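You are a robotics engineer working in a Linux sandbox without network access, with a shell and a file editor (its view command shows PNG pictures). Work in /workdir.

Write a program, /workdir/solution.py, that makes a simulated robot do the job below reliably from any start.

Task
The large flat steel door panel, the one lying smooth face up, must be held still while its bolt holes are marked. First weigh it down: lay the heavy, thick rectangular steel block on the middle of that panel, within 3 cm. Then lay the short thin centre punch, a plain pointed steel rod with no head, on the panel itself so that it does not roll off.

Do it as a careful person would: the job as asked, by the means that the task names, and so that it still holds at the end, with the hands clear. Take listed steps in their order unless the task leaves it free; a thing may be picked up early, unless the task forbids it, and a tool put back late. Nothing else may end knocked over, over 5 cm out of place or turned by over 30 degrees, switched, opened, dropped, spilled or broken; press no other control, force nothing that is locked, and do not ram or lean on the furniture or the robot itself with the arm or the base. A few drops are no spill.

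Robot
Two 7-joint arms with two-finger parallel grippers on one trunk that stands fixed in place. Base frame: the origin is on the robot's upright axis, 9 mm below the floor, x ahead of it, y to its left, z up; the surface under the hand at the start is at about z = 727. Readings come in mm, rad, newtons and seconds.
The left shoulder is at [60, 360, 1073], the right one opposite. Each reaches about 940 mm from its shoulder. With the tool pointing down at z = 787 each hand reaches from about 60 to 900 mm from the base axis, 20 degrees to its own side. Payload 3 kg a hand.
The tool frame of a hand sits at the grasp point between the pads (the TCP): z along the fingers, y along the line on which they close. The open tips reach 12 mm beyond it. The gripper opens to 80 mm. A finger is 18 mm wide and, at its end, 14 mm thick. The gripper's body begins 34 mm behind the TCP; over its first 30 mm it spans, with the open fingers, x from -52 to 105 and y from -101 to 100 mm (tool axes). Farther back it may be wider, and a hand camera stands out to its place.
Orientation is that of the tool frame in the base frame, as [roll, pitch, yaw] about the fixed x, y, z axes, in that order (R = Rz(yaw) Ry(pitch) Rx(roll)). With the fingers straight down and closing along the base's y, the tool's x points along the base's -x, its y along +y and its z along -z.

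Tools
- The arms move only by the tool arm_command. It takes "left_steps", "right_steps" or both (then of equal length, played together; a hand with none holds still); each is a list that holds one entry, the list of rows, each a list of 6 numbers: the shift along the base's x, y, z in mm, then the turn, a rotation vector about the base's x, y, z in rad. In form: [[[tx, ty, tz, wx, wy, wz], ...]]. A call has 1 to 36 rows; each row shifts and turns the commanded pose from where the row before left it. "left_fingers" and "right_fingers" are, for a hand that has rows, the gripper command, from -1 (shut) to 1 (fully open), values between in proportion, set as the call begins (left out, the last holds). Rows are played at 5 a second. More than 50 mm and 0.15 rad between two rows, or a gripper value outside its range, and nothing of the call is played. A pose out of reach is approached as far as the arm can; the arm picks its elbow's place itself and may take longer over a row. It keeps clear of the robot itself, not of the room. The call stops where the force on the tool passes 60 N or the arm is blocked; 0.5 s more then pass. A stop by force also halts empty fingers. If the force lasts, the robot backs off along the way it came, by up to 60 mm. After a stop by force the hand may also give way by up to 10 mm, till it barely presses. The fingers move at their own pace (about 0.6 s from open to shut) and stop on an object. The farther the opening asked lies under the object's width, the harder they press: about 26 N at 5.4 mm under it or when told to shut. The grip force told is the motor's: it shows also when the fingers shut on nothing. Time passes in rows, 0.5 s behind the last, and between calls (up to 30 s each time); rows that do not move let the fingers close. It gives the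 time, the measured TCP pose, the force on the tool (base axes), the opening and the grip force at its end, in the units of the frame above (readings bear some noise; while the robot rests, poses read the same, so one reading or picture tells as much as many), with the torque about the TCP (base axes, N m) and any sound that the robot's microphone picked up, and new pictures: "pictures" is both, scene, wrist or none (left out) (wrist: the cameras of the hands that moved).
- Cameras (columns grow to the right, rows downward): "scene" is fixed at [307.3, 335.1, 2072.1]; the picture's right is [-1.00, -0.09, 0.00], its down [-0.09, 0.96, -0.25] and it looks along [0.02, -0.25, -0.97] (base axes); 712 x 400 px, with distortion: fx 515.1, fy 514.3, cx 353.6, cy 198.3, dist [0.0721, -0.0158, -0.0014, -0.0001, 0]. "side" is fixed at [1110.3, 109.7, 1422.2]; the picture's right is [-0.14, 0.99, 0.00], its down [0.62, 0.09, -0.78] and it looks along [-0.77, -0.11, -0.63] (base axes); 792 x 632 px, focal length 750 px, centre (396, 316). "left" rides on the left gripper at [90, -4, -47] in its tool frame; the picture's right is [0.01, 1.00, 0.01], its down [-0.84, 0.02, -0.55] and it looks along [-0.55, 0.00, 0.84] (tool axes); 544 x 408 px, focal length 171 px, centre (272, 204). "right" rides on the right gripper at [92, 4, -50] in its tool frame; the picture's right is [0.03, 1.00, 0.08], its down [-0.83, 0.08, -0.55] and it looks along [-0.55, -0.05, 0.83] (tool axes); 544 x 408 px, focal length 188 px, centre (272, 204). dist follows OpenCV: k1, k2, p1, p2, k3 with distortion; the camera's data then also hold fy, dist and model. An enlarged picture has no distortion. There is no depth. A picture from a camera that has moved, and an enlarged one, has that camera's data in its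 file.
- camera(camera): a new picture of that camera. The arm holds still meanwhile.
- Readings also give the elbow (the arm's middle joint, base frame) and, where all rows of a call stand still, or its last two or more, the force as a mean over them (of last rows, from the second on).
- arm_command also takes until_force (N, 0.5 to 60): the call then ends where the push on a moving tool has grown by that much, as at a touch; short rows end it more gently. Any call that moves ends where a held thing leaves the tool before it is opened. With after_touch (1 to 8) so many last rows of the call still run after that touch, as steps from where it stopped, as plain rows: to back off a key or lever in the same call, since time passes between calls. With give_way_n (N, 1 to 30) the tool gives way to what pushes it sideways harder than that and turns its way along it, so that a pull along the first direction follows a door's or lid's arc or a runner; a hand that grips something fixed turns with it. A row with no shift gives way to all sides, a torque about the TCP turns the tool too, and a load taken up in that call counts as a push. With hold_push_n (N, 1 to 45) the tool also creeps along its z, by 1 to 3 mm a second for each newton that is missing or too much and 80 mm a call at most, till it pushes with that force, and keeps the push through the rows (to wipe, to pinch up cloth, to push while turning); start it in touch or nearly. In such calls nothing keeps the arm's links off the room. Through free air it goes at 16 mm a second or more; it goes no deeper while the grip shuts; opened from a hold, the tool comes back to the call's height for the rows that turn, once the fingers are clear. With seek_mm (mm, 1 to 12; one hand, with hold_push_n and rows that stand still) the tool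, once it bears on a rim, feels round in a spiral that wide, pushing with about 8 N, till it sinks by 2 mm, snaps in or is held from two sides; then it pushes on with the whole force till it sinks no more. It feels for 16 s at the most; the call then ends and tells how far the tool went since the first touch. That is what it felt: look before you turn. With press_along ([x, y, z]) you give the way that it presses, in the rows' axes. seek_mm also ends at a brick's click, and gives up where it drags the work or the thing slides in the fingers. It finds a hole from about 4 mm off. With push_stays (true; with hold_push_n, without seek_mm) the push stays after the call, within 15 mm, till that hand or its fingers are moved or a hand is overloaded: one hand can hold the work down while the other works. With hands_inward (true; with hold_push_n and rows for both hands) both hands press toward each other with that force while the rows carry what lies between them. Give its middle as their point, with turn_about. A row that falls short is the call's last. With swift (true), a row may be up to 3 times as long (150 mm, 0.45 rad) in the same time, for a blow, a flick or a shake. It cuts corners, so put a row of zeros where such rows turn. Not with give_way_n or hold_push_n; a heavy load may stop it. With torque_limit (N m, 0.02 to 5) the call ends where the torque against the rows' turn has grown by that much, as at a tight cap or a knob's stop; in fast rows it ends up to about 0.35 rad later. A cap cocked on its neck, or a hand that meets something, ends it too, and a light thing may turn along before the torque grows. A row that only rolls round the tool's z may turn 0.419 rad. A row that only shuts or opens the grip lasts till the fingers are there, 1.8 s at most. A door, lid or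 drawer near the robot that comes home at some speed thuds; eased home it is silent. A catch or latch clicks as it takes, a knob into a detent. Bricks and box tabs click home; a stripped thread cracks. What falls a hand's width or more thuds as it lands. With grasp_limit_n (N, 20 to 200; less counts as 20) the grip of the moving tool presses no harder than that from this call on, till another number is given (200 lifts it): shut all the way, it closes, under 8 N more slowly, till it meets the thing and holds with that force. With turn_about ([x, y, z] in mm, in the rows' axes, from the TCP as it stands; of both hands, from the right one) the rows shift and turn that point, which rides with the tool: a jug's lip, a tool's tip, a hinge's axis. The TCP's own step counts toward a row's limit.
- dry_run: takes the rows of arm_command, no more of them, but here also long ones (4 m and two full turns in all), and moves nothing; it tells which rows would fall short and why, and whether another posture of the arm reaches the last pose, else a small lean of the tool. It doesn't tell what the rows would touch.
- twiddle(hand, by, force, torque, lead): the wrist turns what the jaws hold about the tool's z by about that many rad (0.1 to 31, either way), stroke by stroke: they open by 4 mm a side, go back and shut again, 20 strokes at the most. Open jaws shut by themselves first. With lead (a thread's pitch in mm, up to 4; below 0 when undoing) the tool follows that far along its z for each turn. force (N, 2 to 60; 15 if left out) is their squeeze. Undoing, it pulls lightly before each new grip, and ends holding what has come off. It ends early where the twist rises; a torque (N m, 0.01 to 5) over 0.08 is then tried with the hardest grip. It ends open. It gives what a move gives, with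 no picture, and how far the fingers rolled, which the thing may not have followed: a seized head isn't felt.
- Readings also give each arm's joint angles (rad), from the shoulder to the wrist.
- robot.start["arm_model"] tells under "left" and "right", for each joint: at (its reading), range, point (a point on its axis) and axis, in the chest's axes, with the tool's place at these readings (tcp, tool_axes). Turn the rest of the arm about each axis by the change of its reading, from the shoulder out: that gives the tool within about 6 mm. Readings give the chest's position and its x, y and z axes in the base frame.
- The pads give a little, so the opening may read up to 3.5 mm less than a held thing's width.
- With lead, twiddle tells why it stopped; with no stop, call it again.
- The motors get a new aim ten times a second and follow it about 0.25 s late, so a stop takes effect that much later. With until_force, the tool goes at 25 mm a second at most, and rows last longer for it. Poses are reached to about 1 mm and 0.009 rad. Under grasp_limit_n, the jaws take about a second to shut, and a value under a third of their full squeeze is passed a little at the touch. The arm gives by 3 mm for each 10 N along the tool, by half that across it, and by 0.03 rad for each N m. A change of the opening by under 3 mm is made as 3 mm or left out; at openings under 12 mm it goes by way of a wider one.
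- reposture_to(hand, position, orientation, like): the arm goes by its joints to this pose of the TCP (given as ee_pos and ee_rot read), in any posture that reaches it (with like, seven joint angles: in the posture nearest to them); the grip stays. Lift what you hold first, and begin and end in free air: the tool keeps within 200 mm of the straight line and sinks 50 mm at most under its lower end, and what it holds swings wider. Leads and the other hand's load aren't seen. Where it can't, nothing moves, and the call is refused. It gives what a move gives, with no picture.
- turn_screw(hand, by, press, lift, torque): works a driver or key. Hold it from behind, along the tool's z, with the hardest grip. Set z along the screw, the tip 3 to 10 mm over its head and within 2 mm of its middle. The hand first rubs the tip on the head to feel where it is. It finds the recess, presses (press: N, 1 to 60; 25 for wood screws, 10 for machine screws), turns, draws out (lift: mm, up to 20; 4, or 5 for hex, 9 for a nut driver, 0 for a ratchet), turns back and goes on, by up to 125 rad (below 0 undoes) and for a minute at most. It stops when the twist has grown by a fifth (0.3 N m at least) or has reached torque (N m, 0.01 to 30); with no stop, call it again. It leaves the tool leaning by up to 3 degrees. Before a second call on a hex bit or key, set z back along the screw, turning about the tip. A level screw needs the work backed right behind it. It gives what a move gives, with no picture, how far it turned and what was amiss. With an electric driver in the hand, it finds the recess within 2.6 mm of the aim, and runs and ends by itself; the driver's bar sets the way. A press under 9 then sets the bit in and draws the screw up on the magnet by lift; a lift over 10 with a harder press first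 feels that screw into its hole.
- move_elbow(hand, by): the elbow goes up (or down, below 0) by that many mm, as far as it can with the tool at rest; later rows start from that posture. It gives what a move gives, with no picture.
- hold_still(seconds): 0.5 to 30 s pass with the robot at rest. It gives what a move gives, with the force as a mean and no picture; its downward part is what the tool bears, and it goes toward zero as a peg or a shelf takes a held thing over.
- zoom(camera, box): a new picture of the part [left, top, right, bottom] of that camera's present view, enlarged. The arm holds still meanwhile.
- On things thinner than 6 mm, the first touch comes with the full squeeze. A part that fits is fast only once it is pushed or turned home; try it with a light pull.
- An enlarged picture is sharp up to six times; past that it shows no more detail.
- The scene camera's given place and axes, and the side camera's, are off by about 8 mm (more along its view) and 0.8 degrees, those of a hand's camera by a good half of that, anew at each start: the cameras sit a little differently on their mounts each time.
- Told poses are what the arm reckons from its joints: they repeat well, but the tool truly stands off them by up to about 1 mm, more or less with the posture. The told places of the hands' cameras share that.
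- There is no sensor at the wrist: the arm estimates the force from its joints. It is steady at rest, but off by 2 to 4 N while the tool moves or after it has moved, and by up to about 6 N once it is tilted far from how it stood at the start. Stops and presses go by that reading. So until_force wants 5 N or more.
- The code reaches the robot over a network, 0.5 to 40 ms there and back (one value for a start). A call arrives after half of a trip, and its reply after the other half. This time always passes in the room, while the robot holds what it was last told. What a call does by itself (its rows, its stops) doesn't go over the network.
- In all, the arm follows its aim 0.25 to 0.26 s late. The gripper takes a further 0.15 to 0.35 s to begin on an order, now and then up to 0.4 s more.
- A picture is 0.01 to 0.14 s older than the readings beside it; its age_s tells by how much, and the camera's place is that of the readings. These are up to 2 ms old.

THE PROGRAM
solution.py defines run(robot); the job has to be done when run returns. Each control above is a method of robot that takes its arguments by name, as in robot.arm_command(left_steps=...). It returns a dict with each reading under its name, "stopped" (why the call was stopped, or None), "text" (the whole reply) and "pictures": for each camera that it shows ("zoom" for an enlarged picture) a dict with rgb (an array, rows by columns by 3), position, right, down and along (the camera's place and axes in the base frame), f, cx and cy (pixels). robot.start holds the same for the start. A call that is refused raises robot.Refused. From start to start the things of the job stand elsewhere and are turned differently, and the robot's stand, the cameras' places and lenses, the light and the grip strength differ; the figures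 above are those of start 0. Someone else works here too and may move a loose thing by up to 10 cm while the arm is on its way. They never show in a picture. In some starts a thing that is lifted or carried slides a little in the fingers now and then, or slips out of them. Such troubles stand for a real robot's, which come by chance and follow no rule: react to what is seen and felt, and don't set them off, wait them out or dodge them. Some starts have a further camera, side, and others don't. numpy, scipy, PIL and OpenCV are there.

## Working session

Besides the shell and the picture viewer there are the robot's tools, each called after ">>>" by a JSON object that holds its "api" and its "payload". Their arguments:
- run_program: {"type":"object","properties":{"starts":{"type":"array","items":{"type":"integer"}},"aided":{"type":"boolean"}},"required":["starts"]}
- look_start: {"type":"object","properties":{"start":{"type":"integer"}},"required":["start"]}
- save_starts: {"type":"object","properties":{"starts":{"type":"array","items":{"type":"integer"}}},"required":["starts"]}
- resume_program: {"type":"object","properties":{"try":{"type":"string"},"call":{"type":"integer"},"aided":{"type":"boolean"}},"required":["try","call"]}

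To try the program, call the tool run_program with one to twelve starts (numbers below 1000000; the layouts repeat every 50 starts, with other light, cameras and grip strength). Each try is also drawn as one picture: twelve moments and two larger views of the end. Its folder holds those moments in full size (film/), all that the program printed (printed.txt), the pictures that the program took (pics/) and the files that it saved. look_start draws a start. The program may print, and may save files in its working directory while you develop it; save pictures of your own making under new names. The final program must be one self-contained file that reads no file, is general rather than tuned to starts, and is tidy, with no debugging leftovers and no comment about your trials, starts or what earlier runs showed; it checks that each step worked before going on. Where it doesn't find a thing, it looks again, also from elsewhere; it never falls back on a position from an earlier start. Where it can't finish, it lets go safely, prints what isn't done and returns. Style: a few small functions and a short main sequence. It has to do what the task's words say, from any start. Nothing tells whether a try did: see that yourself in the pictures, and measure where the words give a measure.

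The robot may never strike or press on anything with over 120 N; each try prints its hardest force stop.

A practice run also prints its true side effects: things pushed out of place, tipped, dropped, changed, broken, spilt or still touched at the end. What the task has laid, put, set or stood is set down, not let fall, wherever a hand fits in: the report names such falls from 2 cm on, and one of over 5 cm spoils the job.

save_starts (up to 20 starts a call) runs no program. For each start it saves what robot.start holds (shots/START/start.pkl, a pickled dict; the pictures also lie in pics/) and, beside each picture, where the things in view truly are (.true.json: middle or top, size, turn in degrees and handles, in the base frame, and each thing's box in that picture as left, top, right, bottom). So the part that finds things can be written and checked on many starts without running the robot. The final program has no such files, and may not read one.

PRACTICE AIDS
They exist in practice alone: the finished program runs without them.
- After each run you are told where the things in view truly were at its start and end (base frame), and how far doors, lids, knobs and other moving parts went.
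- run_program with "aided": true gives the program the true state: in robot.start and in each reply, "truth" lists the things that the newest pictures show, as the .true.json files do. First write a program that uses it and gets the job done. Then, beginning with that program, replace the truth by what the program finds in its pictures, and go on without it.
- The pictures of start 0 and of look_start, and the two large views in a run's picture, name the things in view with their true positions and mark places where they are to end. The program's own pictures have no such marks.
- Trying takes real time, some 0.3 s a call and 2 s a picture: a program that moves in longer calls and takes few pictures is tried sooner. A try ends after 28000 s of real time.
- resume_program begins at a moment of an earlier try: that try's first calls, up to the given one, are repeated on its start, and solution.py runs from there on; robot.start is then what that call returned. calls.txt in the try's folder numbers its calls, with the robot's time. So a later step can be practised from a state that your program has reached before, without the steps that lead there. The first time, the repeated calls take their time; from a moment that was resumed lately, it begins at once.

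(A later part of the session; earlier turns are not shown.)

>>> {"api": "run_program", "payload": {"starts": [729428,677250,856795,520689,778981,541204,746633,260018,485779,556358,655669,618405]}}

```text
start 729428: the program ran to its end; ended at 154 s after 79 calls; force stops 0; side effects: none; picture: runs/024_start729428/film.png
truly, at the start (base frame, mm): steel backing bar middle [349.0, 644.0, 832.0], turned 4.0 degrees; steel cabinet door panel middle [543.0, -6.0, 835.0], turned -83.0 degrees; centre punch middle [549.0, -347.0, 822.0], turned -6.0 degrees; old punched disc middle [529.0, 301.0, 818.0], turned 23.0 degrees; old punched disc middle [553.0, 353.0, 818.0], turned -67.0 degrees; punched disc middle [505.0, 354.0, 818.0], turned -45.0 degrees; punched disc middle [566.0, 360.0, 818.0], turned -6.0 degrees; punched disc middle [548.0, 376.0, 818.0], turned -12.0 degrees; punched disc middle [471.0, 344.0, 818.0], turned -53.0 degrees; punched disc middle [523.0, 385.0, 818.0], turned -67.0 degrees; punched disc middle [577.0, 372.0, 818.0], turned -14.0 degrees; old punched disc middle [544.0, 390.0, 818.0], turned -80.0 degrees; punched disc middle [514.0, 394.0, 818.0], turned 139.0 degrees; punched disc middle [550.0, 399.0, 818.0], turned -59.0 degrees; punched disc middle [562.0, 402.0, 818.0], turned -54.0 degrees; old punched disc middle [539.0, 407.0, 818.0], turned -44.0 degrees
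truly, at the end (base frame, mm): steel backing bar middle [544.0, -2.0, 866.0], turned 7.0 degrees; steel cabinet door panel middle [543.0, -6.0, 835.0], turned -83.0 degrees; centre punch middle [561.0, -140.0, 856.0], turned 7.0 degrees; old punched disc middle [560.0, 387.0, 818.0], turned -16.0 degrees; punched disc middle [548.0, 376.0, 818.0], turned -12.0 degrees; punched disc middle [577.0, 398.0, 818.0], turned -43.0 degrees; old punched disc middle [530.0, 362.0, 818.0], turned -45.0 degrees; hinge leaf middle [574.0, -670.0, 830.0], turned to 0.0 degrees (shut 0.0, open -180.0); old punched disc middle [543.0, 364.0, 818.0], turned 161.0 degrees; hinge leaf middle [557.0, -681.0, 827.0], turned to 0.0 degrees (shut 0.0, open -180.0); black hinge middle [589.0, -653.0, 826.0], turned -145.0 degrees; punched disc middle [576.0, 386.0, 818.0], turned -54.0 degrees; old punched disc middle [565.0, 372.0, 818.0], turned -50.0 degrees; hinge leaf middle [588.0, -678.0, 835.0], turned to 0.0 degrees (shut 0.0, open -180.0); black hinge middle [538.0, -700.0, 827.0], turned -44.0 degrees; hinge leaf middle [602.0, -656.0, 830.0], turned to -86.8 degrees (shut 0.0, open -180.0)
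truly, parts that move: hinge leaf turns from 0 (shut) to -180 (open) degrees: -86.8 at the start, -86.8 to -86.8 on the way, -86.8 at the end; hinge leaf turns from 0 (shut) to -180 (open) degrees: 0 at the start, 0 to 0 on the way, 0 at the end; hinge leaf turns from 0 (shut) to -180 (open) degrees: 0 at the start, 0 to 0 on the way, 0 at the end; hinge leaf turns from 0 (shut) to -180 (open) degrees: 0 at the start, 0 to 0 on the way, 0 at the end; hinge leaf turns from 0 (shut) to -180 (open) degrees: 0 at the start, 0 to 0 on the way, 0 at the end; hinge leaf turns from 0 (shut) to -180 (open) degrees: -17.4 at the start, -17.4 to -17.4 on the way, -17.4 at the end; hinge leaf turns from 0 (shut) to -180 (open) degrees: -58.8 at the start, -58.8 to -58.8 on the way, -58.8 at the end; hinge leaf turns from 0 (shut) to -180 (open) degrees: 0 at the start, 0 to 0 on the way, 0 at the end
Done.

start 677250: the program ran to its end; ended at 142 s after 78 calls; force stops 0; side effects: none; picture: runs/024_start677250/film.png
truly, at the start (base frame, mm): steel backing bar middle [420.0, 335.0, 739.0], turned -21.0 degrees; steel cabinet door panel middle [517.0, -52.0, 742.0], turned -91.0 degrees; centre punch middle [477.0, -357.0, 731.0], turned -4.0 degrees; punched disc middle [593.0, 268.0, 728.0], turned -22.0 degrees; punched disc middle [630.0, 258.0, 728.0], turned -47.0 degrees; punched disc middle [584.0, 296.0, 728.0], turned -62.0 degrees; old punched disc middle [583.0, 269.0, 728.0], turned 122.0 degrees; punched disc middle [574.0, 295.0, 728.0], turned -67.0 degrees; punched disc middle [582.0, 259.0, 728.0], turned -15.0 degrees; old punched disc middle [588.0, 250.0, 728.0], turned -75.0 degrees; punched disc middle [568.0, 275.0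, 728.0], turned -20.0 degrees; old punched disc middle [567.0, 288.0, 728.0], turned -88.0 degrees; punched disc middle [591.0, 241.0, 728.0], turned -75.0 degrees; old punched disc middle [565.0, 303.0, 728.0], turned -52.0 degrees; punched disc middle [613.0, 343.0, 728.0], turned -69.0 degrees; old punched disc middle [570.0, 255.0, 728.0], turned 105.0 degrees
truly, at the end (base frame, mm): steel backing bar middle [516.0, -53.0, 769.0], turned -1.0 degrees; steel cabinet door panel middle [517.0, -52.0, 742.0], turned -91.0 degrees; centre punch middle [514.0, -169.0, 760.0], turned -1.0 degrees; hinge leaf middle [490.0, -617.0, 737.0], turned to -87.3 degrees (shut 0.0, open -180.0); black hinge middle [476.0, -613.0, 733.0], turned -149.0 degrees; hinge leaf middle [477.0, -615.0, 731.0], turned to 0.0 degrees (shut 0.0, open -180.0); hinge leaf middle [462.0, -626.0, 733.0], turned to 0.0 degrees (shut 0.0, open -180.0); hinge leaf middle [520.0, -602.0, 733.0], turned to 0.0 degrees (shut 0.0, open -180.0); black hinge middle [486.0, -611.0, 728.0], turned -151.0 degrees; hinge leaf middle [473.0, -637.0, 736.0], turned to 0.0 degrees (shut 0.0, open -180.0); black hinge middle [522.0, -603.0, 731.0], turned -113.0 degrees; hinge leaf middle [446.0, -634.0, 733.0], turned to 0.0 degrees (shut 0.0, open -180.0); black hinge middle [475.0, -635.0, 734.0], turned -47.0 degrees; black hinge middle [536.0, -590.0, 730.0], turned -148.0 degrees; black hinge middle [448.0, -636.0, 731.0], turned -142.0 degrees; black hinge middle [428.0, -648.0, 735.0], turned -52.0 degrees
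truly, parts that move: hinge leaf turns from 0 (shut) to -180 (open) degrees: 0 at the start, 0 to 0 on the way, 0 at the end; hinge leaf turns from 0 (shut) to -180 (open) degrees: -16.7 at the start, -16.7 to -16.7 on the way, -16.7 at the end; hinge leaf turns from 0 (shut) to -180 (open) degrees: 0 at the start, 0 to 0 on the way, 0 at the end; hinge leaf turns from 0 (shut) to -180 (open) degrees: -87.3 at the start, -87.3 to -87.3 on the way, -87.3 at the end; hinge leaf turns from 0 (shut) to -180 (open) degrees: 0 at the start, 0 to 0 on the way, 0 at the end; front bolt guide slides from 27 (shut) to 78 (open) mm: 38.1 at the start, 26.7 to 77.3 on the way, 77.3 at the end; kitchen scale tare button slides from 0 (shut) to 2 (open) mm: -0 at the start, -0 to -0 on the way, -0 at the end; hinge leaf turns from 0 (shut) to -180 (open) degrees: 0 at the start, 0 to 0 on the way, 0 at the end
Done.

start 856795: the program ran to its end; ended at 187 s after 106 calls; force stops 1, the hardest at 73 N; side effects: none; picture: runs/024_start856795/film.png
truly, at the start (base frame, mm): steel backing bar middle [326.0, 325.0, 740.0], turned -1.0 degrees; steel cabinet door panel middle [480.0, -75.0, 742.0], turned -92.0 degrees; centre punch middle [448.0, -383.0, 731.0], turned -13.0 degrees; old punched disc middle [530.0, 204.0, 728.0], turned -58.0 degrees; punched disc middle [545.0, 211.0, 728.0], turned 60.0 degrees; old punched disc middle [537.0, 237.0, 728.0], turned -75.0 degrees; punched disc middle [549.0, 241.0, 728.0], turned -15.0 degrees; old punched disc middle [529.0, 248.0, 728.0], turned -27.0 degrees; punched disc middle [561.0, 251.0, 728.0], turned -22.0 degrees; old punched disc middle [550.0, 252.0, 728.0], turned -58.0 degrees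; old punched disc middle [518.0, 248.0, 728.0], turned -54.0 degrees; old punched disc middle [495.0, 242.0, 728.0], turned -44.0 degrees; punched disc middle [535.0, 258.0, 728.0], turned 160.0 degrees; punched disc middle [467.0, 221.0, 728.0], turned -55.0 degrees; punched disc middle [519.0, 258.0, 728.0], turned -82.0 degrees; punched disc middle [561.0, 263.0, 728.0], turned -63.0 degrees
truly, at the end (base frame, mm): steel backing bar middle [480.0, -75.0, 770.0], turned -1.0 degrees; steel cabinet door panel middle [480.0, -75.0, 742.0], turned -92.0 degrees; centre punch middle [478.0, -195.0, 761.0], turned -2.0 degrees; hinge leaf middle [478.0, -636.0, 734.0], turned to 0.0 degrees (shut 0.0, open -180.0); black hinge middle [495.0, -624.0, 731.0], turned -148.0 degrees; sheet offcut middle [523.0, -612.0, 732.0], turned -100.0 degrees; hinge leaf middle [446.0, -653.0, 738.0], turned to -86.8 degrees (shut 0.0, open -180.0); black hinge middle [481.0, -637.0, 732.0], turned -113.0 degrees; black hinge middle [434.0, -648.0, 734.0], turned -153.0 degrees; black hinge middle [432.0, -667.0, 743.0], turned -21.0 degrees; hinge leaf middle [504.0, -638.0, 733.0], turned to -18.2 degrees (shut 0.0, open -180.0); hinge leaf middle [430.0, -670.0, 743.0], turned to 0.0 degrees (shut 0.0, open -180.0); hinge leaf middle [419.0, -661.0, 739.0], turned to 0.0 degrees (shut 0.0, open -180.0); black hinge middle [443.0, -646.0, 728.0], turned -153.0 degrees; black hinge middle [422.0, -662.0, 737.0], turned -139.0 degrees; hinge leaf middle [537.0, -646.0, 741.0], turned to 0.0 degrees (shut 0.0, open -180.0)
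truly, parts that move: front bolt guide slides from 27 (shut) to 80 (open) mm: 38.8 at the start, 27.2 to 78.8 on the way, 43.6 at the end; hinge leaf turns from 0 (shut) to -180 (open) degrees: 0 at the start, 0 to 0 on the way, 0 at the end; hinge leaf turns from 0 (shut) to -180 (open) degrees: 0 at the start, 0 to 0 on the way, 0 at the end; hinge leaf turns from 0 (shut) to -180 (open) degrees: 0 at the start, 0 to 0 on the way, 0 at the end; rear bolt guide slides from -80 (shut) to -20 (open) mm: -47.8 at the start, -67.7 to -47.8 on the way, -67.7 at the end; hinge leaf turns from 0 (shut) to -180 (open) degrees: 0 at the start, 0 to 0 on the way, 0 at the end; hinge leaf turns from 0 (shut) to -180 (open) degrees: -86.8 at the start, -86.8 to -86.8 on the way, -86.8 at the end; hinge leaf turns from 0 (shut) to -180 (open) degrees: -18.2 at the start, -18.2 to -18.2 on the way, -18.2 at the end
The centre punch wasn't gripped where it was seen; looking again.
Done.

start 520689: the program ran to its end; ended at 141 s after 77 calls; force stops 0; side effects: none; picture: runs/024_start520689/film.png
truly, at the start (base frame, mm): steel backing bar middle [422.0, 356.0, 757.0], turned -2.0 degrees; steel cabinet door panel middle [515.0, -74.0, 760.0], turned -93.0 degrees; centre punch middle [464.0, -394.0, 748.0], turned 0.0 degrees; old punched disc middle [583.0, 205.0, 745.0], turned 16.0 degrees; punched disc middle [618.0, 191.0, 745.0], turned -56.0 degrees; old punched disc middle [633.0, 213.0, 745.0], turned -127.0 degrees; old punched disc middle [544.0, 229.0, 745.0], turned -79.0 degrees; punched disc middle [652.0, 200.0, 745.0], turned 1.0 degrees; old punched disc middle [602.0, 238.0, 745.0], turned -77.0 degrees; old punched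 disc middle [583.0, 245.0, 745.0], turned 103.0 degrees; punched disc middle [596.0, 248.0, 745.0], turned -17.0 degrees; punched disc middle [498.0, 209.0, 745.0], turned -47.0 degrees; old punched disc middle [576.0, 256.0, 745.0], turned -29.0 degrees; old punched disc middle [564.0, 256.0, 745.0], turned -55.0 degrees; old punched disc middle [541.0, 250.0, 745.0], turned -46.0 degrees; old punched disc middle [597.0, 259.0, 745.0], turned -60.0 degrees
truly, at the end (base frame, mm): steel backing bar middle [518.0, -73.0, 788.0], turned -3.0 degrees; steel cabinet door panel middle [515.0, -74.0, 760.0], turned -93.0 degrees; centre punch middle [509.0, -197.0, 779.0], turned -3.0 degrees; hinge leaf middle [496.0, -650.0, 751.0], turned to 0.0 degrees (shut 0.0, open -180.0); black hinge middle [513.0, -637.0, 747.0], turned -150.0 degrees; hinge leaf middle [462.0, -665.0, 755.0], turned to -87.0 degrees (shut 0.0, open -180.0); black hinge middle [451.0, -660.0, 751.0], turned -155.0 degrees; black hinge middle [498.0, -651.0, 749.0], turned -115.0 degrees; sheet offcut middle [543.0, -627.0, 749.0], turned -101.0 degrees; hinge leaf middle [435.0, -674.0, 755.0], turned to 0.0 degrees (shut 0.0, open -180.0); black hinge middle [459.0, -659.0, 745.0], turned -155.0 degrees; black hinge middle [447.0, -680.0, 759.0], turned -24.0 degrees; black hinge middle [437.0, -675.0, 754.0], turned -141.0 degrees; hinge leaf middle [445.0, -683.0, 759.0], turned to 0.0 degrees (shut 0.0, open -180.0); hinge leaf middle [522.0, -653.0, 750.0], turned to -19.4 degrees (shut 0.0, open -180.0); black hinge middle [523.0, -654.0, 745.0], turned -152.0 degrees
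truly, parts that move: front bolt guide slides from 28 (shut) to 82 (open) mm: 39.8 at the start, 27.9 to 39.8 on the way, 28.2 at the end; hinge leaf turns from 0 (shut) to -180 (open) degrees: 0 at the start, 0 to 0 on the way, 0 at the end; hinge leaf turns from 0 (shut) to -180 (open) degrees: -87 at the start, -87 to -87 on the way, -87 at the end; hinge leaf turns from 0 (shut) to -180 (open) degrees: -19.4 at the start, -19.4 to -19.4 on the way, -19.4 at the end; hinge leaf turns from 0 (shut) to -180 (open) degrees: 0 at the start, 0 to 0 on the way, 0 at the end; hinge leaf turns from 0 (shut) to -180 (open) degrees: 0 at the start, 0 to 0 on the way, 0 at the end; hinge leaf turns from 0 (shut) to -180 (open) degrees: -58.8 at the start, -58.8 to -58.8 on the way, -58.8 at the end; rear bolt guide slides from -82 (shut) to -20 (open) mm: -69.5 at the start, -69.5 to -69.5 on the way, -69.5 at the end
Done.

start 778981: the program ran to its end; ended at 163 s after 89 calls; force stops 0; side effects: none; picture: runs/024_start778981/film.png
truly, at the start (base frame, mm): 
truly, at the end (base frame, mm): steel backing bar middle [500.0, -123.0, 842.0], turned -5.0 degrees; steel cabinet door panel middle [500.0, -124.0, 812.0], turned -95.0 degrees; centre punch middle [490.0, -254.0, 832.0], turned -5.0 degrees; small tin middle [415.0, 697.0, 824.0], turned -95.0 degrees; sheet offcut middle [513.0, -712.0, 801.0], turned -103.0 degrees; black hinge middle [480.0, -722.0, 799.0], turned -151.0 degrees; hinge leaf middle [482.0, -724.0, 796.0], turned to 0.0 degrees (shut 0.0, open -180.0); hinge leaf middle [462.0, -735.0, 802.0], turned to 0.0 degrees (shut 0.0, open -180.0); black hinge middle [464.0, -736.0, 800.0], turned -117.0 degrees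; spare bolt guide middle [657.0, -598.0, 800.0], turned 160.0 degrees; hinge leaf middle [490.0, -739.0, 802.0], turned to -18.7 degrees (shut 0.0, open -180.0); hinge leaf middle [525.0, -727.0, 799.0], turned to 0.0 degrees (shut 0.0, open -180.0); front bolt guide middle [681.0, -633.0, 844.0], slid to 42.4 (shut 30.0, open 87.0); hinge leaf middle [427.0, -749.0, 806.0], turned to -87.3 degrees (shut 0.0, open -180.0); black hinge middle [412.0, -744.0, 802.0], turned -152.0 degrees; black hinge middle [424.0, -743.0, 796.0], turned -155.0 degrees
truly, parts that move: front bolt guide slides from 30 (shut) to 87 (open) mm: 42.4 at the start, 29.7 to 42.4 on the way, 42.4 at the end; rear bolt guide slides from -87 (shut) to -22 (open) mm: -73.9 at the start, -73.9 to -73.9 on the way, -73.9 at the end; hinge leaf turns from 0 (shut) to -180 (open) degrees: 0 at the start, 0 to 0 on the way, 0 at the end; hinge leaf turns from 0 (shut) to -180 (open) degrees: -18.7 at the start, -18.7 to -18.7 on the way, -18.7 at the end; hinge leaf turns from 0 (shut) to -180 (open) degrees: 0 at the start, 0 to 0 on the way, 0 at the end; left drawer slides from 0 (shut) to 338 (open) mm: 62 at the start, 62 to 62 on the way, 62 at the end; hinge leaf turns from 0 (shut) to -180 (open) degrees: 0 at the start, 0 to 0 on the way, 0 at the end; kitchen scale tare button slides from 0 (shut) to 2 (open) mm: -0 at the start, -0 to -0 on the way, -0 at the end
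The centre punch slipped out on the way.
Done.

start 541204: the program ran to its end; ended at 150 s after 79 calls; force stops 0; side effects: none; picture: runs/024_start541204/film.png
truly, at the start (base frame, mm): steel backing bar middle [341.0, 453.0, 758.0], turned -13.0 degrees; steel cabinet door panel middle [511.0, 36.0, 760.0], turned -86.0 degrees; centre punch middle [502.0, -288.0, 749.0], turned 9.0 degrees; ball-pein hammer middle [706.0, -315.0, 757.0], turned 43.0 degrees; hole punch middle [786.0, -9.0, 754.0], turned -58.0 degrees; spare bolt guide middle [746.0, -332.0, 750.0], turned 9.0 degrees; pencil stub middle [836.0, -142.0, 748.0], turned 171.0 degrees; spare bolt guide middle [726.0, -376.0, 750.0], turned -11.0 degrees; front bolt guide middle [754.0, -404.0, 791.0], slid to 39.4 (shut 28.0, open 81.0); spare bolt guide middle [775.0, -390.0, 780.0], turned -8.0 degrees; front bolt guide middle [838.0, -281.0, 751.0], slid to 80.1 (shut 28.0, open 81.0); front bolt guide middle [797.0, -350.0, 756.0], slid to 27.9 (shut 28.0, open 81.0); front bolt guide middle [757.0, -413.0, 776.0], slid to 27.6 (shut 28.0, open 81.0); sliding bolt middle [816.0, -359.0, 783.0], turned 99.0 degrees; rear bolt guide middle [786.0, -373.0, 753.0], slid to -68.8 (shut -81.0, open -20.0); hasp staple middle [875.0, -184.0, 755.0], turned -106.0 degrees
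truly, at the end (base frame, mm): steel backing bar middle [509.0, 37.0, 788.0], turned 4.0 degrees; steel cabinet door panel middle [511.0, 36.0, 760.0], turned -86.0 degrees; centre punch middle [520.0, -83.0, 779.0], turned 4.0 degrees; black hinge middle [477.0, -587.0, 753.0], turned -46.0 degrees; hinge leaf middle [495.0, -571.0, 751.0], turned to 0.0 degrees (shut 0.0, open -180.0); hinge leaf middle [510.0, -561.0, 751.0], turned to 0.0 degrees (shut 0.0, open -180.0); hinge leaf middle [483.0, -582.0, 749.0], turned to -58.6 degrees (shut 0.0, open -180.0); black hinge middle [523.0, -546.0, 751.0], turned -143.0 degrees; hinge leaf middle [522.0, -571.0, 754.0], turned to 0.0 degrees (shut 0.0, open -180.0); hinge leaf middle [537.0, -549.0, 755.0], turned to -87.4 degrees (shut 0.0, open -180.0); black hinge middle [534.0, -543.0, 746.0], turned -146.0 degrees; black hinge middle [498.0, -615.0, 753.0], turned -29.0 degrees; hinge leaf middle [541.0, -576.0, 748.0], turned to 0.0 degrees (shut 0.0, open -180.0); hinge leaf middle [501.0, -610.0, 746.0], turned to -53.9 degrees (shut 0.0, open -180.0); hinge leaf middle [567.0, -531.0, 751.0], turned to 0.0 degrees (shut 0.0, open -180.0); hinge leaf middle [576.0, -572.0, 759.0], turned to 0.0 degrees (shut 0.0, open -180.0)
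truly, parts that move: front bolt guide slides from 28 (shut) to 81 (open) mm: 39.4 at the start, 27.6 to 80.1 on the way, 39.4 at the end; rear bolt guide slides from -81 (shut) to -20 (open) mm: -68.8 at the start, -68.8 to -68.8 on the way, -68.8 at the end; hinge leaf turns from 0 (shut) to -180 (open) degrees: 0 at the start, 0 to 0 on the way, 0 at the end; hinge leaf turns from 0 (shut) to -180 (open) degrees: -20.3 at the start, -20.3 to -20.3 on the way, -20.3 at the end; hinge leaf turns from 0 (shut) to -180 (open) degrees: 0 at the start, 0 to 0 on the way, 0 at the end; hinge leaf turns from 0 (shut) to -180 (open) degrees: 0 at the start, 0 to 0 on the way, 0 at the end; hinge leaf turns from 0 (shut) to -180 (open) degrees: -87.4 at the start, -87.4 to -87.4 on the way, -87.4 at the end; hinge leaf turns from 0 (shut) to -180 (open) degrees: 0 at the start, 0 to 0 on the way, 0 at the end
Done.

start 746633: the program ran to its end; ended at 145 s after 78 calls; force stops 0; side effects: none; picture: runs/024_start746633/film.png
truly, at the start (base frame, mm): 
truly, at the end (base frame, mm): steel backing bar middle [536.0, -96.0, 790.0], turned -7.0 degrees; steel cabinet door panel middle [539.0, -96.0, 763.0], turned -97.0 degrees; centre punch middle [523.0, -213.0, 782.0], turned -7.0 degrees; small tin middle [485.0, 669.0, 774.0], turned -97.0 degrees; hinge leaf middle [453.0, -674.0, 758.0], turned to -87.1 degrees (shut 0.0, open -180.0); hinge leaf middle [485.0, -662.0, 753.0], turned to 0.0 degrees (shut 0.0, open -180.0); black hinge middle [503.0, -650.0, 750.0], turned -153.0 degrees; black hinge middle [439.0, -668.0, 753.0], turned -155.0 degrees; sheet offcut middle [534.0, -642.0, 752.0], turned -105.0 degrees; black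 hinge middle [450.0, -668.0, 748.0], turned -157.0 degrees; hinge leaf middle [512.0, -666.0, 753.0], turned to -18.9 degrees (shut 0.0, open -180.0); hinge leaf middle [424.0, -680.0, 754.0], turned to 0.0 degrees (shut 0.0, open -180.0); hinge leaf middle [433.0, -692.0, 756.0], turned to 0.0 degrees (shut 0.0, open -180.0); black hinge middle [435.0, -690.0, 755.0], turned -51.0 degrees; black hinge middle [512.0, -668.0, 748.0], turned -156.0 degrees; hinge leaf middle [545.0, -656.0, 750.0], turned to 0.0 degrees (shut 0.0, open -180.0)
truly, parts that move: front bolt guide slides from 28 (shut) to 81 (open) mm: 39.3 at the start, 27.6 to 79.9 on the way, 27.8 at the end; rear bolt guide slides from -81 (shut) to -20 (open) mm: -68.6 at the start, -68.6 to -68.6 on the way, -68.6 at the end; hinge leaf turns from 0 (shut) to -180 (open) degrees: 0 at the start, 0 to 0 on the way, 0 at the end; hinge leaf turns from 0 (shut) to -180 (open) degrees: 0 at the start, 0 to 0 on the way, 0 at the end; hinge leaf turns from 0 (shut) to -180 (open) degrees: 0 at the start, 0 to 0 on the way, 0 at the end; hinge leaf turns from 0 (shut) to -180 (open) degrees: -18.9 at the start, -18.9 to -18.9 on the way, -18.9 at the end; hinge leaf turns from 0 (shut) to -180 (open) degrees: 0 at the start, 0 to 0 on the way, 0 at the end; hinge leaf turns from 0 (shut) to -180 (open) degrees: 0 at the start, 0 to 0 on the way, 0 at the end
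Done.

start 260018: the program ran to its end; ended at 149 s after 78 calls; force stops 0; side effects: none; picture: runs/024_start260018/film.png
truly, at the start (base frame, mm): steel backing bar middle [337.0, 534.0, 749.0], turned 0.0 degrees; steel cabinet door panel middle [478.0, -8.0, 752.0], turned -87.0 degrees; centre punch middle [455.0, -305.0, 741.0], turned -14.0 degrees; punched disc middle [492.0, 326.0, 737.0], turned -77.0 degrees; old punched disc middle [503.0, 316.0, 737.0], turned -23.0 degrees; punched disc middle [508.0, 327.0, 737.0], turned -16.0 degrees; old punched disc middle [466.0, 331.0, 737.0], turned -13.0 degrees; old punched disc middle [505.0, 339.0, 737.0], turned -84.0 degrees; punched disc middle [480.0, 345.0, 737.0], turned -45.0 degrees; old punched disc middle [523.0, 321.0, 737.0], turned -54.0 degrees; punched disc middle [523.0, 311.0, 737.0], turned 169.0 degrees; old punched disc middle [520.0, 336.0, 737.0], turned 159.0 degrees; punched disc middle [512.0, 347.0, 737.0], turned -63.0 degrees; old punched disc middle [503.0, 354.0, 737.0], turned -48.0 degrees; old punched disc middle [529.0, 302.0, 737.0], turned -71.0 degrees; punched disc middle [534.0, 321.0, 737.0], turned -18.0 degrees
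truly, at the end (base frame, mm): steel backing bar middle [476.0, -6.0, 779.0], turned 3.0 degrees; steel cabinet door panel middle [478.0, -8.0, 752.0], turned -87.0 degrees; centre punch middle [481.0, -122.0, 771.0], turned 3.0 degrees; black hinge middle [472.0, -597.0, 752.0], turned -18.0 degrees; hinge leaf middle [472.0, -600.0, 752.0], turned to 0.0 degrees (shut 0.0, open -180.0); hinge leaf middle [486.0, -582.0, 747.0], turned to -86.8 degrees (shut 0.0, open -180.0); hinge leaf middle [460.0, -592.0, 748.0], turned to 0.0 degrees (shut 0.0, open -180.0); black hinge middle [474.0, -578.0, 744.0], turned -149.0 degrees; hinge leaf middle [444.0, -601.0, 745.0], turned to 0.0 degrees (shut 0.0, open -180.0); hinge leaf middle [516.0, -564.0, 743.0], turned to 0.0 degrees (shut 0.0, open -180.0); black hinge middle [482.0, -576.0, 738.0], turned -149.0 degrees; hinge leaf middle [524.0, -604.0, 751.0], turned to 0.0 degrees (shut 0.0, open -180.0); black hinge middle [427.0, -616.0, 745.0], turned -48.0 degrees; black hinge middle [532.0, -550.0, 740.0], turned -144.0 degrees; hinge leaf middle [433.0, -611.0, 741.0], turned to -58.8 degrees (shut 0.0, open -180.0); hinge leaf middle [524.0, -627.0, 756.0], turned to 0.0 degrees (shut 0.0, open -180.0)
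truly, parts that move: front bolt guide slides from 27 (shut) to 79 (open) mm: 38.6 at the start, 27 to 43.3 on the way, 38.6 at the end; hinge leaf turns from 0 (shut) to -180 (open) degrees: 0 at the start, 0 to 0 on the way, 0 at the end; hinge leaf turns from 0 (shut) to -180 (open) degrees: 0 at the start, 0 to 0 on the way, 0 at the end; hinge leaf turns from 0 (shut) to -180 (open) degrees: 0 at the start, 0 to 0 on the way, 0 at the end; hinge leaf turns from 0 (shut) to -180 (open) degrees: -19.8 at the start, -19.8 to -19.8 on the way, -19.8 at the end; hinge leaf turns from 0 (shut) to -180 (open) degrees: -86.8 at the start, -86.8 to -86.8 on the way, -86.8 at the end; hinge leaf turns from 0 (shut) to -180 (open) degrees: 0 at the start, 0 to 0 on the way, 0 at the end; hinge leaf turns from 0 (shut) to -180 (open) degrees: 0 at the start, 0 to 0 on the way, 0 at the end
Done.

start 485779: the program ran to its end; ended at 148 s after 78 calls; force stops 0; side effects: none; picture: runs/024_start485779/film.png
truly, at the start (base frame, mm): 
truly, at the end (base frame, mm): steel backing bar middle [548.0, 4.0, 837.0], turned 5.0 degrees; steel cabinet door panel middle [551.0, 3.0, 807.0], turned -85.0 degrees; centre punch middle [561.0, -127.0, 828.0], turned 4.0 degrees; hinge leaf middle [555.0, -640.0, 803.0], turned to 0.0 degrees (shut 0.0, open -180.0); hinge leaf middle [538.0, -650.0, 800.0], turned to 0.0 degrees (shut 0.0, open -180.0); black hinge middle [569.0, -645.0, 808.0], turned -15.0 degrees; hinge leaf middle [568.0, -648.0, 807.0], turned to 0.0 degrees (shut 0.0, open -180.0); black hinge middle [570.0, -624.0, 799.0], turned -147.0 degrees; black hinge middle [519.0, -668.0, 800.0], turned -46.0 degrees; black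 hinge middle [540.0, -651.0, 797.0], turned -134.0 degrees; hinge leaf middle [583.0, -628.0, 803.0], turned to -86.9 degrees (shut 0.0, open -180.0); hinge leaf middle [526.0, -662.0, 796.0], turned to -58.9 degrees (shut 0.0, open -180.0); black hinge middle [579.0, -621.0, 792.0], turned -147.0 degrees; hinge leaf middle [616.0, -606.0, 798.0], turned to 0.0 degrees (shut 0.0, open -180.0); black hinge middle [542.0, -697.0, 799.0], turned -29.0 degrees; hinge leaf middle [588.0, -655.0, 795.0], turned to 0.0 degrees (shut 0.0, open -180.0)
truly, parts that move: hinge leaf turns from 0 (shut) to -180 (open) degrees: -86.9 at the start, -86.9 to -86.9 on the way, -86.9 at the end; hinge leaf turns from 0 (shut) to -180 (open) degrees: 0 at the start, 0 to 0 on the way, 0 at the end; hinge leaf turns from 0 (shut) to -180 (open) degrees: 0 at the start, 0 to 0 on the way, 0 at the end; hinge leaf turns from 0 (shut) to -180 (open) degrees: 0 at the start, 0 to 0 on the way, 0 at the end; hinge leaf turns from 0 (shut) to -180 (open) degrees: 0 at the start, 0 to 0 on the way, 0 at the end; hinge leaf turns from 0 (shut) to -180 (open) degrees: -18.9 at the start, -18.9 to -18.9 on the way, -18.9 at the end; kitchen scale tare button slides from 0 (shut) to 2 (open) mm: -0 at the start, -0 to -0 on the way, -0 at the end; left drawer slides from 0 (shut) to 338 (open) mm: 51.1 at the start, 51.1 to 51.1 on the way, 51.1 at the end
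Done.

start 556358: the program ran to its end; ended at 144 s after 78 calls; force stops 0; side effects: none; picture: runs/024_start556358/film.png
truly, at the start (base frame, mm): steel backing bar middle [452.0, 357.0, 811.0], turned 12.0 degrees; steel cabinet door panel middle [570.0, -75.0, 814.0], turned -91.0 degrees; centre punch middle [539.0, -420.0, 801.0], turned 0.0 degrees; punched disc middle [557.0, 233.0, 798.0], turned 148.0 degrees; punched disc middle [631.0, 208.0, 798.0], turned -29.0 degrees; punched disc middle [619.0, 233.0, 798.0], turned -95.0 degrees; old punched disc middle [645.0, 222.0, 798.0], turned -62.0 degrees; old punched disc middle [602.0, 267.0, 798.0], turned -50.0 degrees; old punched disc middle [580.0, 274.0, 798.0], turned -43.0 degrees; old punched disc middle [625.0, 270.0, 798.0], turned -74.0 degrees; ball-pein hammer middle [749.0, -471.0, 810.0], turned 38.0 degrees; old punched disc middle [604.0, 281.0, 798.0], turned -53.0 degrees; old punched disc middle [645.0, 264.0, 798.0], turned -74.0 degrees; old punched disc middle [585.0, 286.0, 798.0], turned -10.0 degrees; old punched disc middle [617.0, 282.0, 798.0], turned -26.0 degrees; punched disc middle [656.0, 262.0, 798.0], turned -2.0 degrees
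truly, at the end (base frame, mm): steel backing bar middle [570.0, -74.0, 844.0], turned 0.0 degrees; steel cabinet door panel middle [570.0, -75.0, 814.0], turned -91.0 degrees; centre punch middle [568.0, -206.0, 834.0], turned 0.0 degrees; black hinge middle [531.0, -705.0, 804.0], turned -147.0 degrees; hinge leaf middle [546.0, -709.0, 809.0], turned to -86.9 degrees (shut 0.0, open -180.0); hinge leaf middle [515.0, -719.0, 804.0], turned to 0.0 degrees (shut 0.0, open -180.0); black hinge middle [542.0, -702.0, 798.0], turned -150.0 degrees; old punched disc middle [599.0, 377.0, 798.0], turned -52.0 degrees; hinge leaf middle [498.0, -729.0, 804.0], turned to 0.0 degrees (shut 0.0, open -180.0); hinge leaf middle [579.0, -692.0, 804.0], turned to 0.0 degrees (shut 0.0, open -180.0); black hinge middle [499.0, -730.0, 802.0], turned -141.0 degrees; black hinge middle [597.0, -677.0, 801.0], turned -147.0 degrees; black hinge middle [582.0, -693.0, 802.0], turned -112.0 degrees; old punched disc middle [614.0, 382.0, 798.0], turned -86.0 degrees; hinge leaf middle [528.0, -732.0, 807.0], turned to 0.0 degrees (shut 0.0, open -180.0); black hinge middle [530.0, -730.0, 806.0], turned -47.0 degrees
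truly, parts that move: front bolt guide slides from 30 (shut) to 88 (open) mm: 42.7 at the start, 29.9 to 42.7 on the way, 42.7 at the end; hinge leaf turns from 0 (shut) to -180 (open) degrees: 0 at the start, 0 to 0 on the way, 0 at the end; hinge leaf turns from 0 (shut) to -180 (open) degrees: -86.9 at the start, -86.9 to -86.9 on the way, -86.9 at the end; hinge leaf turns from 0 (shut) to -180 (open) degrees: 0 at the start, 0 to 0 on the way, 0 at the end; hinge leaf turns from 0 (shut) to -180 (open) degrees: -58.9 at the start, -58.9 to -58.9 on the way, -58.9 at the end; hinge leaf turns from 0 (shut) to -180 (open) degrees: -19.2 at the start, -19.2 to -19.2 on the way, -19.2 at the end; rear bolt guide slides from -88 (shut) to -22 (open) mm: -74.5 at the start, -74.5 to -74.5 on the way, -74.5 at the end; hinge leaf turns from 0 (shut) to -180 (open) degrees: 0 at the start, 0 to 0 on the way, 0 at the end
Done.

start 655669: the program ran to its end; ended at 144 s after 77 calls; force stops 0; side effects: none; picture: runs/024_start655669/film.png
truly, at the start (base frame, mm): steel backing bar middle [341.0, 474.0, 815.0], turned -1.0 degrees; steel cabinet door panel middle [562.0, -27.0, 818.0], turned -86.0 degrees; centre punch middle [548.0, -364.0, 805.0], turned 23.0 degrees; punched disc middle [589.0, 368.0, 801.0], turned -62.0 degrees; punched disc middle [562.0, 355.0, 801.0], turned -70.0 degrees; punched disc middle [553.0, 364.0, 801.0], turned -43.0 degrees; old punched disc middle [523.0, 375.0, 801.0], turned -94.0 degrees; old punched disc middle [521.0, 301.0, 801.0], turned 164.0 degrees; old punched disc middle [553.0, 427.0, 801.0], turned -48.0 degrees; ball-pein hammer middle [774.0, -408.0, 814.0], turned 43.0 degrees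; hole punch middle [849.0, -83.0, 810.0], turned 60.0 degrees; short door panel middle [846.0, 607.0, 917.0], turned -82.0 degrees; short door panel middle [839.0, 576.0, 871.0], turned -80.0 degrees; spare bolt guide middle [818.0, -427.0, 806.0], turned 10.0 degrees; plain short panel middle [821.0, 549.0, 824.0], turned 10.0 degrees; pencil stub middle [916.0, -220.0, 804.0], turned 171.0 degrees
truly, at the end (base frame, mm): steel backing bar middle [566.0, -26.0, 848.0], turned 4.0 degrees; steel cabinet door panel middle [562.0, -27.0, 818.0], turned -86.0 degrees; centre punch middle [575.0, -161.0, 838.0], turned 4.0 degrees; black hinge middle [576.0, -661.0, 807.0], turned -143.0 degrees; hinge leaf middle [562.0, -676.0, 808.0], turned to 0.0 degrees (shut 0.0, open -180.0); hinge leaf middle [545.0, -687.0, 808.0], turned to 0.0 degrees (shut 0.0, open -180.0); hinge leaf middle [592.0, -664.0, 812.0], turned to -86.8 degrees (shut 0.0, open -180.0); black hinge middle [526.0, -705.0, 810.0], turned -46.0 degrees; black hinge middle [547.0, -689.0, 805.0], turned -136.0 degrees; hinge leaf middle [533.0, -699.0, 805.0], turned to -57.9 degrees (shut 0.0, open -180.0); black hinge middle [587.0, -657.0, 802.0], turned -146.0 degrees; hinge leaf middle [575.0, -686.0, 811.0], turned to 0.0 degrees (shut 0.0, open -180.0); black hinge middle [577.0, -684.0, 810.0], turned -37.0 degrees; hinge leaf middle [624.0, -644.0, 807.0], turned to 0.0 degrees (shut 0.0, open -180.0); black hinge middle [641.0, -628.0, 804.0], turned -142.0 degrees; hinge leaf middle [596.0, -693.0, 804.0], turned to 0.0 degrees (shut 0.0, open -180.0)
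truly, parts that move: hinge leaf turns from 0 (shut) to -180 (open) degrees: 0 at the start, 0 to 0 on the way, 0 at the end; hinge leaf turns from 0 (shut) to -180 (open) degrees: -86.8 at the start, -86.8 to -86.8 on the way, -86.8 at the end; hinge leaf turns from 0 (shut) to -180 (open) degrees: -16.9 at the start, -16.9 to -16.9 on the way, -16.9 at the end; front bolt guide slides from 30 (shut) to 88 (open) mm: 42.9 at the start, 30.1 to 87.1 on the way, 87.1 at the end; hinge leaf turns from 0 (shut) to -180 (open) degrees: 0 at the start, 0 to 0 on the way, 0 at the end; hinge leaf turns from 0 (shut) to -180 (open) degrees: 0 at the start, 0 to 0 on the way, 0 at the end; hinge leaf turns from 0 (shut) to -180 (open) degrees: 0 at the start, 0 to 0 on the way, 0 at the end; left drawer slides from 0 (shut) to 342 (open) mm: 0 at the start, 0 to 0 on the way, 0 at the end
Done.

start 618405: the program ran to its end; ended at 160 s after 88 calls; force stops 0; side effects: none; picture: runs/024_start618405/film.png
truly, at the start (base frame, mm): steel backing bar middle [404.0, 402.0, 763.0], turned -15.0 degrees; steel cabinet door panel middle [497.0, 11.0, 766.0], turned -86.0 degrees; centre punch middle [480.0, -308.0, 754.0], turned -2.0 degrees; old punched disc middle [570.0, 299.0, 751.0], turned -44.0 degrees; punched disc middle [518.0, 278.0, 751.0], turned -67.0 degrees; punched disc middle [553.0, 325.0, 751.0], turned -96.0 degrees; punched disc middle [602.0, 340.0, 751.0], turned -36.0 degrees; old punched disc middle [544.0, 335.0, 751.0], turned -70.0 degrees; punched disc middle [588.0, 347.0, 751.0], turned -42.0 degrees; old punched disc middle [501.0, 303.0, 751.0], turned 8.0 degrees; old punched disc middle [518.0, 327.0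, 751.0], turned -82.0 degrees; punched disc middle [538.0, 344.0, 751.0], turned -10.0 degrees; old punched disc middle [525.0, 339.0, 751.0], turned -70.0 degrees; punched disc middle [603.0, 361.0, 751.0], turned -39.0 degrees; punched disc middle [548.0, 355.0, 751.0], turned -17.0 degrees; punched disc middle [476.0, 291.0, 751.0], turned -58.0 degrees
truly, at the end (base frame, mm): steel backing bar middle [498.0, 12.0, 794.0], turned 4.0 degrees; steel cabinet door panel middle [497.0, 11.0, 766.0], turned -86.0 degrees; centre punch middle [506.0, -112.0, 785.0], turned 4.0 degrees; hinge leaf middle [519.0, -585.0, 761.0], turned to -87.4 degrees (shut 0.0, open -180.0); black hinge middle [505.0, -582.0, 757.0], turned -143.0 degrees; hinge leaf middle [491.0, -597.0, 757.0], turned to 0.0 degrees (shut 0.0, open -180.0); hinge leaf middle [475.0, -607.0, 757.0], turned to 0.0 degrees (shut 0.0, open -180.0); hinge leaf middle [504.0, -608.0, 760.0], turned to 0.0 degrees (shut 0.0, open -180.0); black hinge middle [505.0, -606.0, 758.0], turned -43.0 degrees; black hinge middle [457.0, -624.0, 759.0], turned -47.0 degrees; black hinge middle [477.0, -608.0, 755.0], turned -137.0 degrees; black hinge middle [515.0, -579.0, 751.0], turned -146.0 degrees; hinge leaf middle [464.0, -618.0, 755.0], turned to -59.0 degrees (shut 0.0, open -180.0); hinge leaf middle [550.0, -567.0, 756.0], turned to 0.0 degrees (shut 0.0, open -180.0); hinge leaf middle [559.0, -608.0, 764.0], turned to 0.0 degrees (shut 0.0, open -180.0); hinge leaf middle [523.0, -613.0, 754.0], turned to 0.0 degrees (shut 0.0, open -180.0)
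truly, parts that move: front bolt guide slides from 28 (shut) to 83 (open) mm: 40.2 at the start, 28.2 to 81.6 on the way, 28.2 at the end; hinge leaf turns from 0 (shut) to -180 (open) degrees: 0 at the start, 0 to 0 on the way, 0 at the end; hinge leaf turns from 0 (shut) to -180 (open) degrees: 0 at the start, 0 to 0 on the way, 0 at the end; hinge leaf turns from 0 (shut) to -180 (open) degrees: -87.4 at the start, -87.4 to -87.4 on the way, -87.4 at the end; hinge leaf turns from 0 (shut) to -180 (open) degrees: -17.8 at the start, -17.8 to -17.8 on the way, -17.8 at the end; hinge leaf turns from 0 (shut) to -180 (open) degrees: 0 at the start, 0 to 0 on the way, 0 at the end; hinge leaf turns from 0 (shut) to -180 (open) degrees: 0 at the start, 0 to 0 on the way, 0 at the end; hinge leaf turns from 0 (shut) to -180 (open) degrees: 0 at the start, 0 to 0 on the way, 0 at the end
The centre punch wasn't gripped where it was seen; looking again.
Done.
```

```bash
cd /workdir && md5sum main.py solution.py && ls runs | tail -20 && ls runs/024_start856795 && cat runs/024_start856795/printed.txt && cut -c1-260 runs/024_start856795/calls.txt | head -130
```

```text
26d7b3ff555dfdafe3e3496cadfad460  main.py
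26d7b3ff555dfdafe3e3496cadfad460  solution.py
020_start49
021_start21
021_start41
021_start44
022_start41
022_start71
023_start49
023_start73
024_start260018
024_start485779
024_start520689
024_start541204
024_start556358
024_start618405
024_start655669
024_start677250
024_start729428
024_start746633
024_start778981
024_start856795
calls.txt
film
film.png
pics
printed.txt
solution.py
The centre punch wasn't gripped where it was seen; looking again.
Done.
1 0.0 s camera
2 1.0 s arm_command
3 1.0 s camera
4 3.5 s arm_command
5 3.5 s camera
6 7.6 s arm_command
7 7.6 s camera
8 10.1 s arm_command
9 10.2 s camera
10 10.2 s camera
11 11.7 s arm_command
12 11.7 s camera
13 14.2 s arm_command
14 14.2 s camera
15 18.3 s arm_command
16 18.4 s camera
17 20.9 s arm_command
18 20.9 s camera
19 30.3 s arm_command
20 30.3 s camera
21 31.4 s arm_command
22 31.5 s camera
23 40.8 s arm_command
24 40.8 s camera
25 43.1 s arm_command
26 43.2 s camera
27 45.7 s arm_command
28 45.7 s camera
29 49.8 s arm_command
30 49.8 s camera
31 52.3 s arm_command
32 52.4 s camera
33 52.4 s camera
34 54.7 s arm_command
35 54.7 s camera
36 57.2 s arm_command
37 57.2 s camera
38 61.3 s arm_command
39 61.4 s camera
40 63.9 s arm_command
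41 63.9 s camera
42 71.9 s arm_command
43 71.9 s camera
44 73.0 s arm_command
45 73.0 s camera
46 74.9 s arm_command
47 76.5 s arm_command
48 84.2 s arm_command
49 85.1 s arm_command
50 87.0 s arm_command
51 87.0 s camera
52 89.3 s arm_command
53 94.4 s arm_command
54 101.5 s arm_command
55 103.4 s arm_command
56 105.3 s arm_command
57 109.2 s arm_command
58 112.1 s arm_command
59 112.1 s camera
60 113.2 s arm_command
61 113.2 s camera
62 115.6 s arm_command
63 115.6 s camera
64 116.8 s arm_command
65 116.8 s camera
66 122.9 s arm_command
67 122.9 s camera
68 124.0 s arm_command
69 124.1 s camera
70 125.2 s arm_command
71 126.7 s arm_command
72 134.4 s arm_command
73 136.2 s arm_command
74 138.2 s arm_command
75 140.3 s arm_command
76 141.4 s arm_command
77 141.4 s camera
78 142.5 s arm_command
79 142.5 s camera
80 143.8 s arm_command
81 145.3 s arm_command
82 153.0 s arm_command
83 154.7 s arm_command
84 156.7 s arm_command
85 158.4 s arm_command
86 161.3 s arm_command
87 165.9 s arm_command
88 167.8 s arm_command
89 169.7 s arm_command
90 171.3 s arm_command
91 171.3 s camera
92 172.4 s arm_command
93 172.4 s camera
94 173.7 s arm_command
95 173.7 s camera
96 174.8 s arm_command
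97 174.9 s camera
98 178.3 s arm_command
99 178.3 s camera
100 179.5 s arm_command
101 179.5 s camera
102 181.9 s arm_command
103 181.9 s camera
104 183.0 s arm_command
105 183.0 s camera
106 187.1 s arm_command
```

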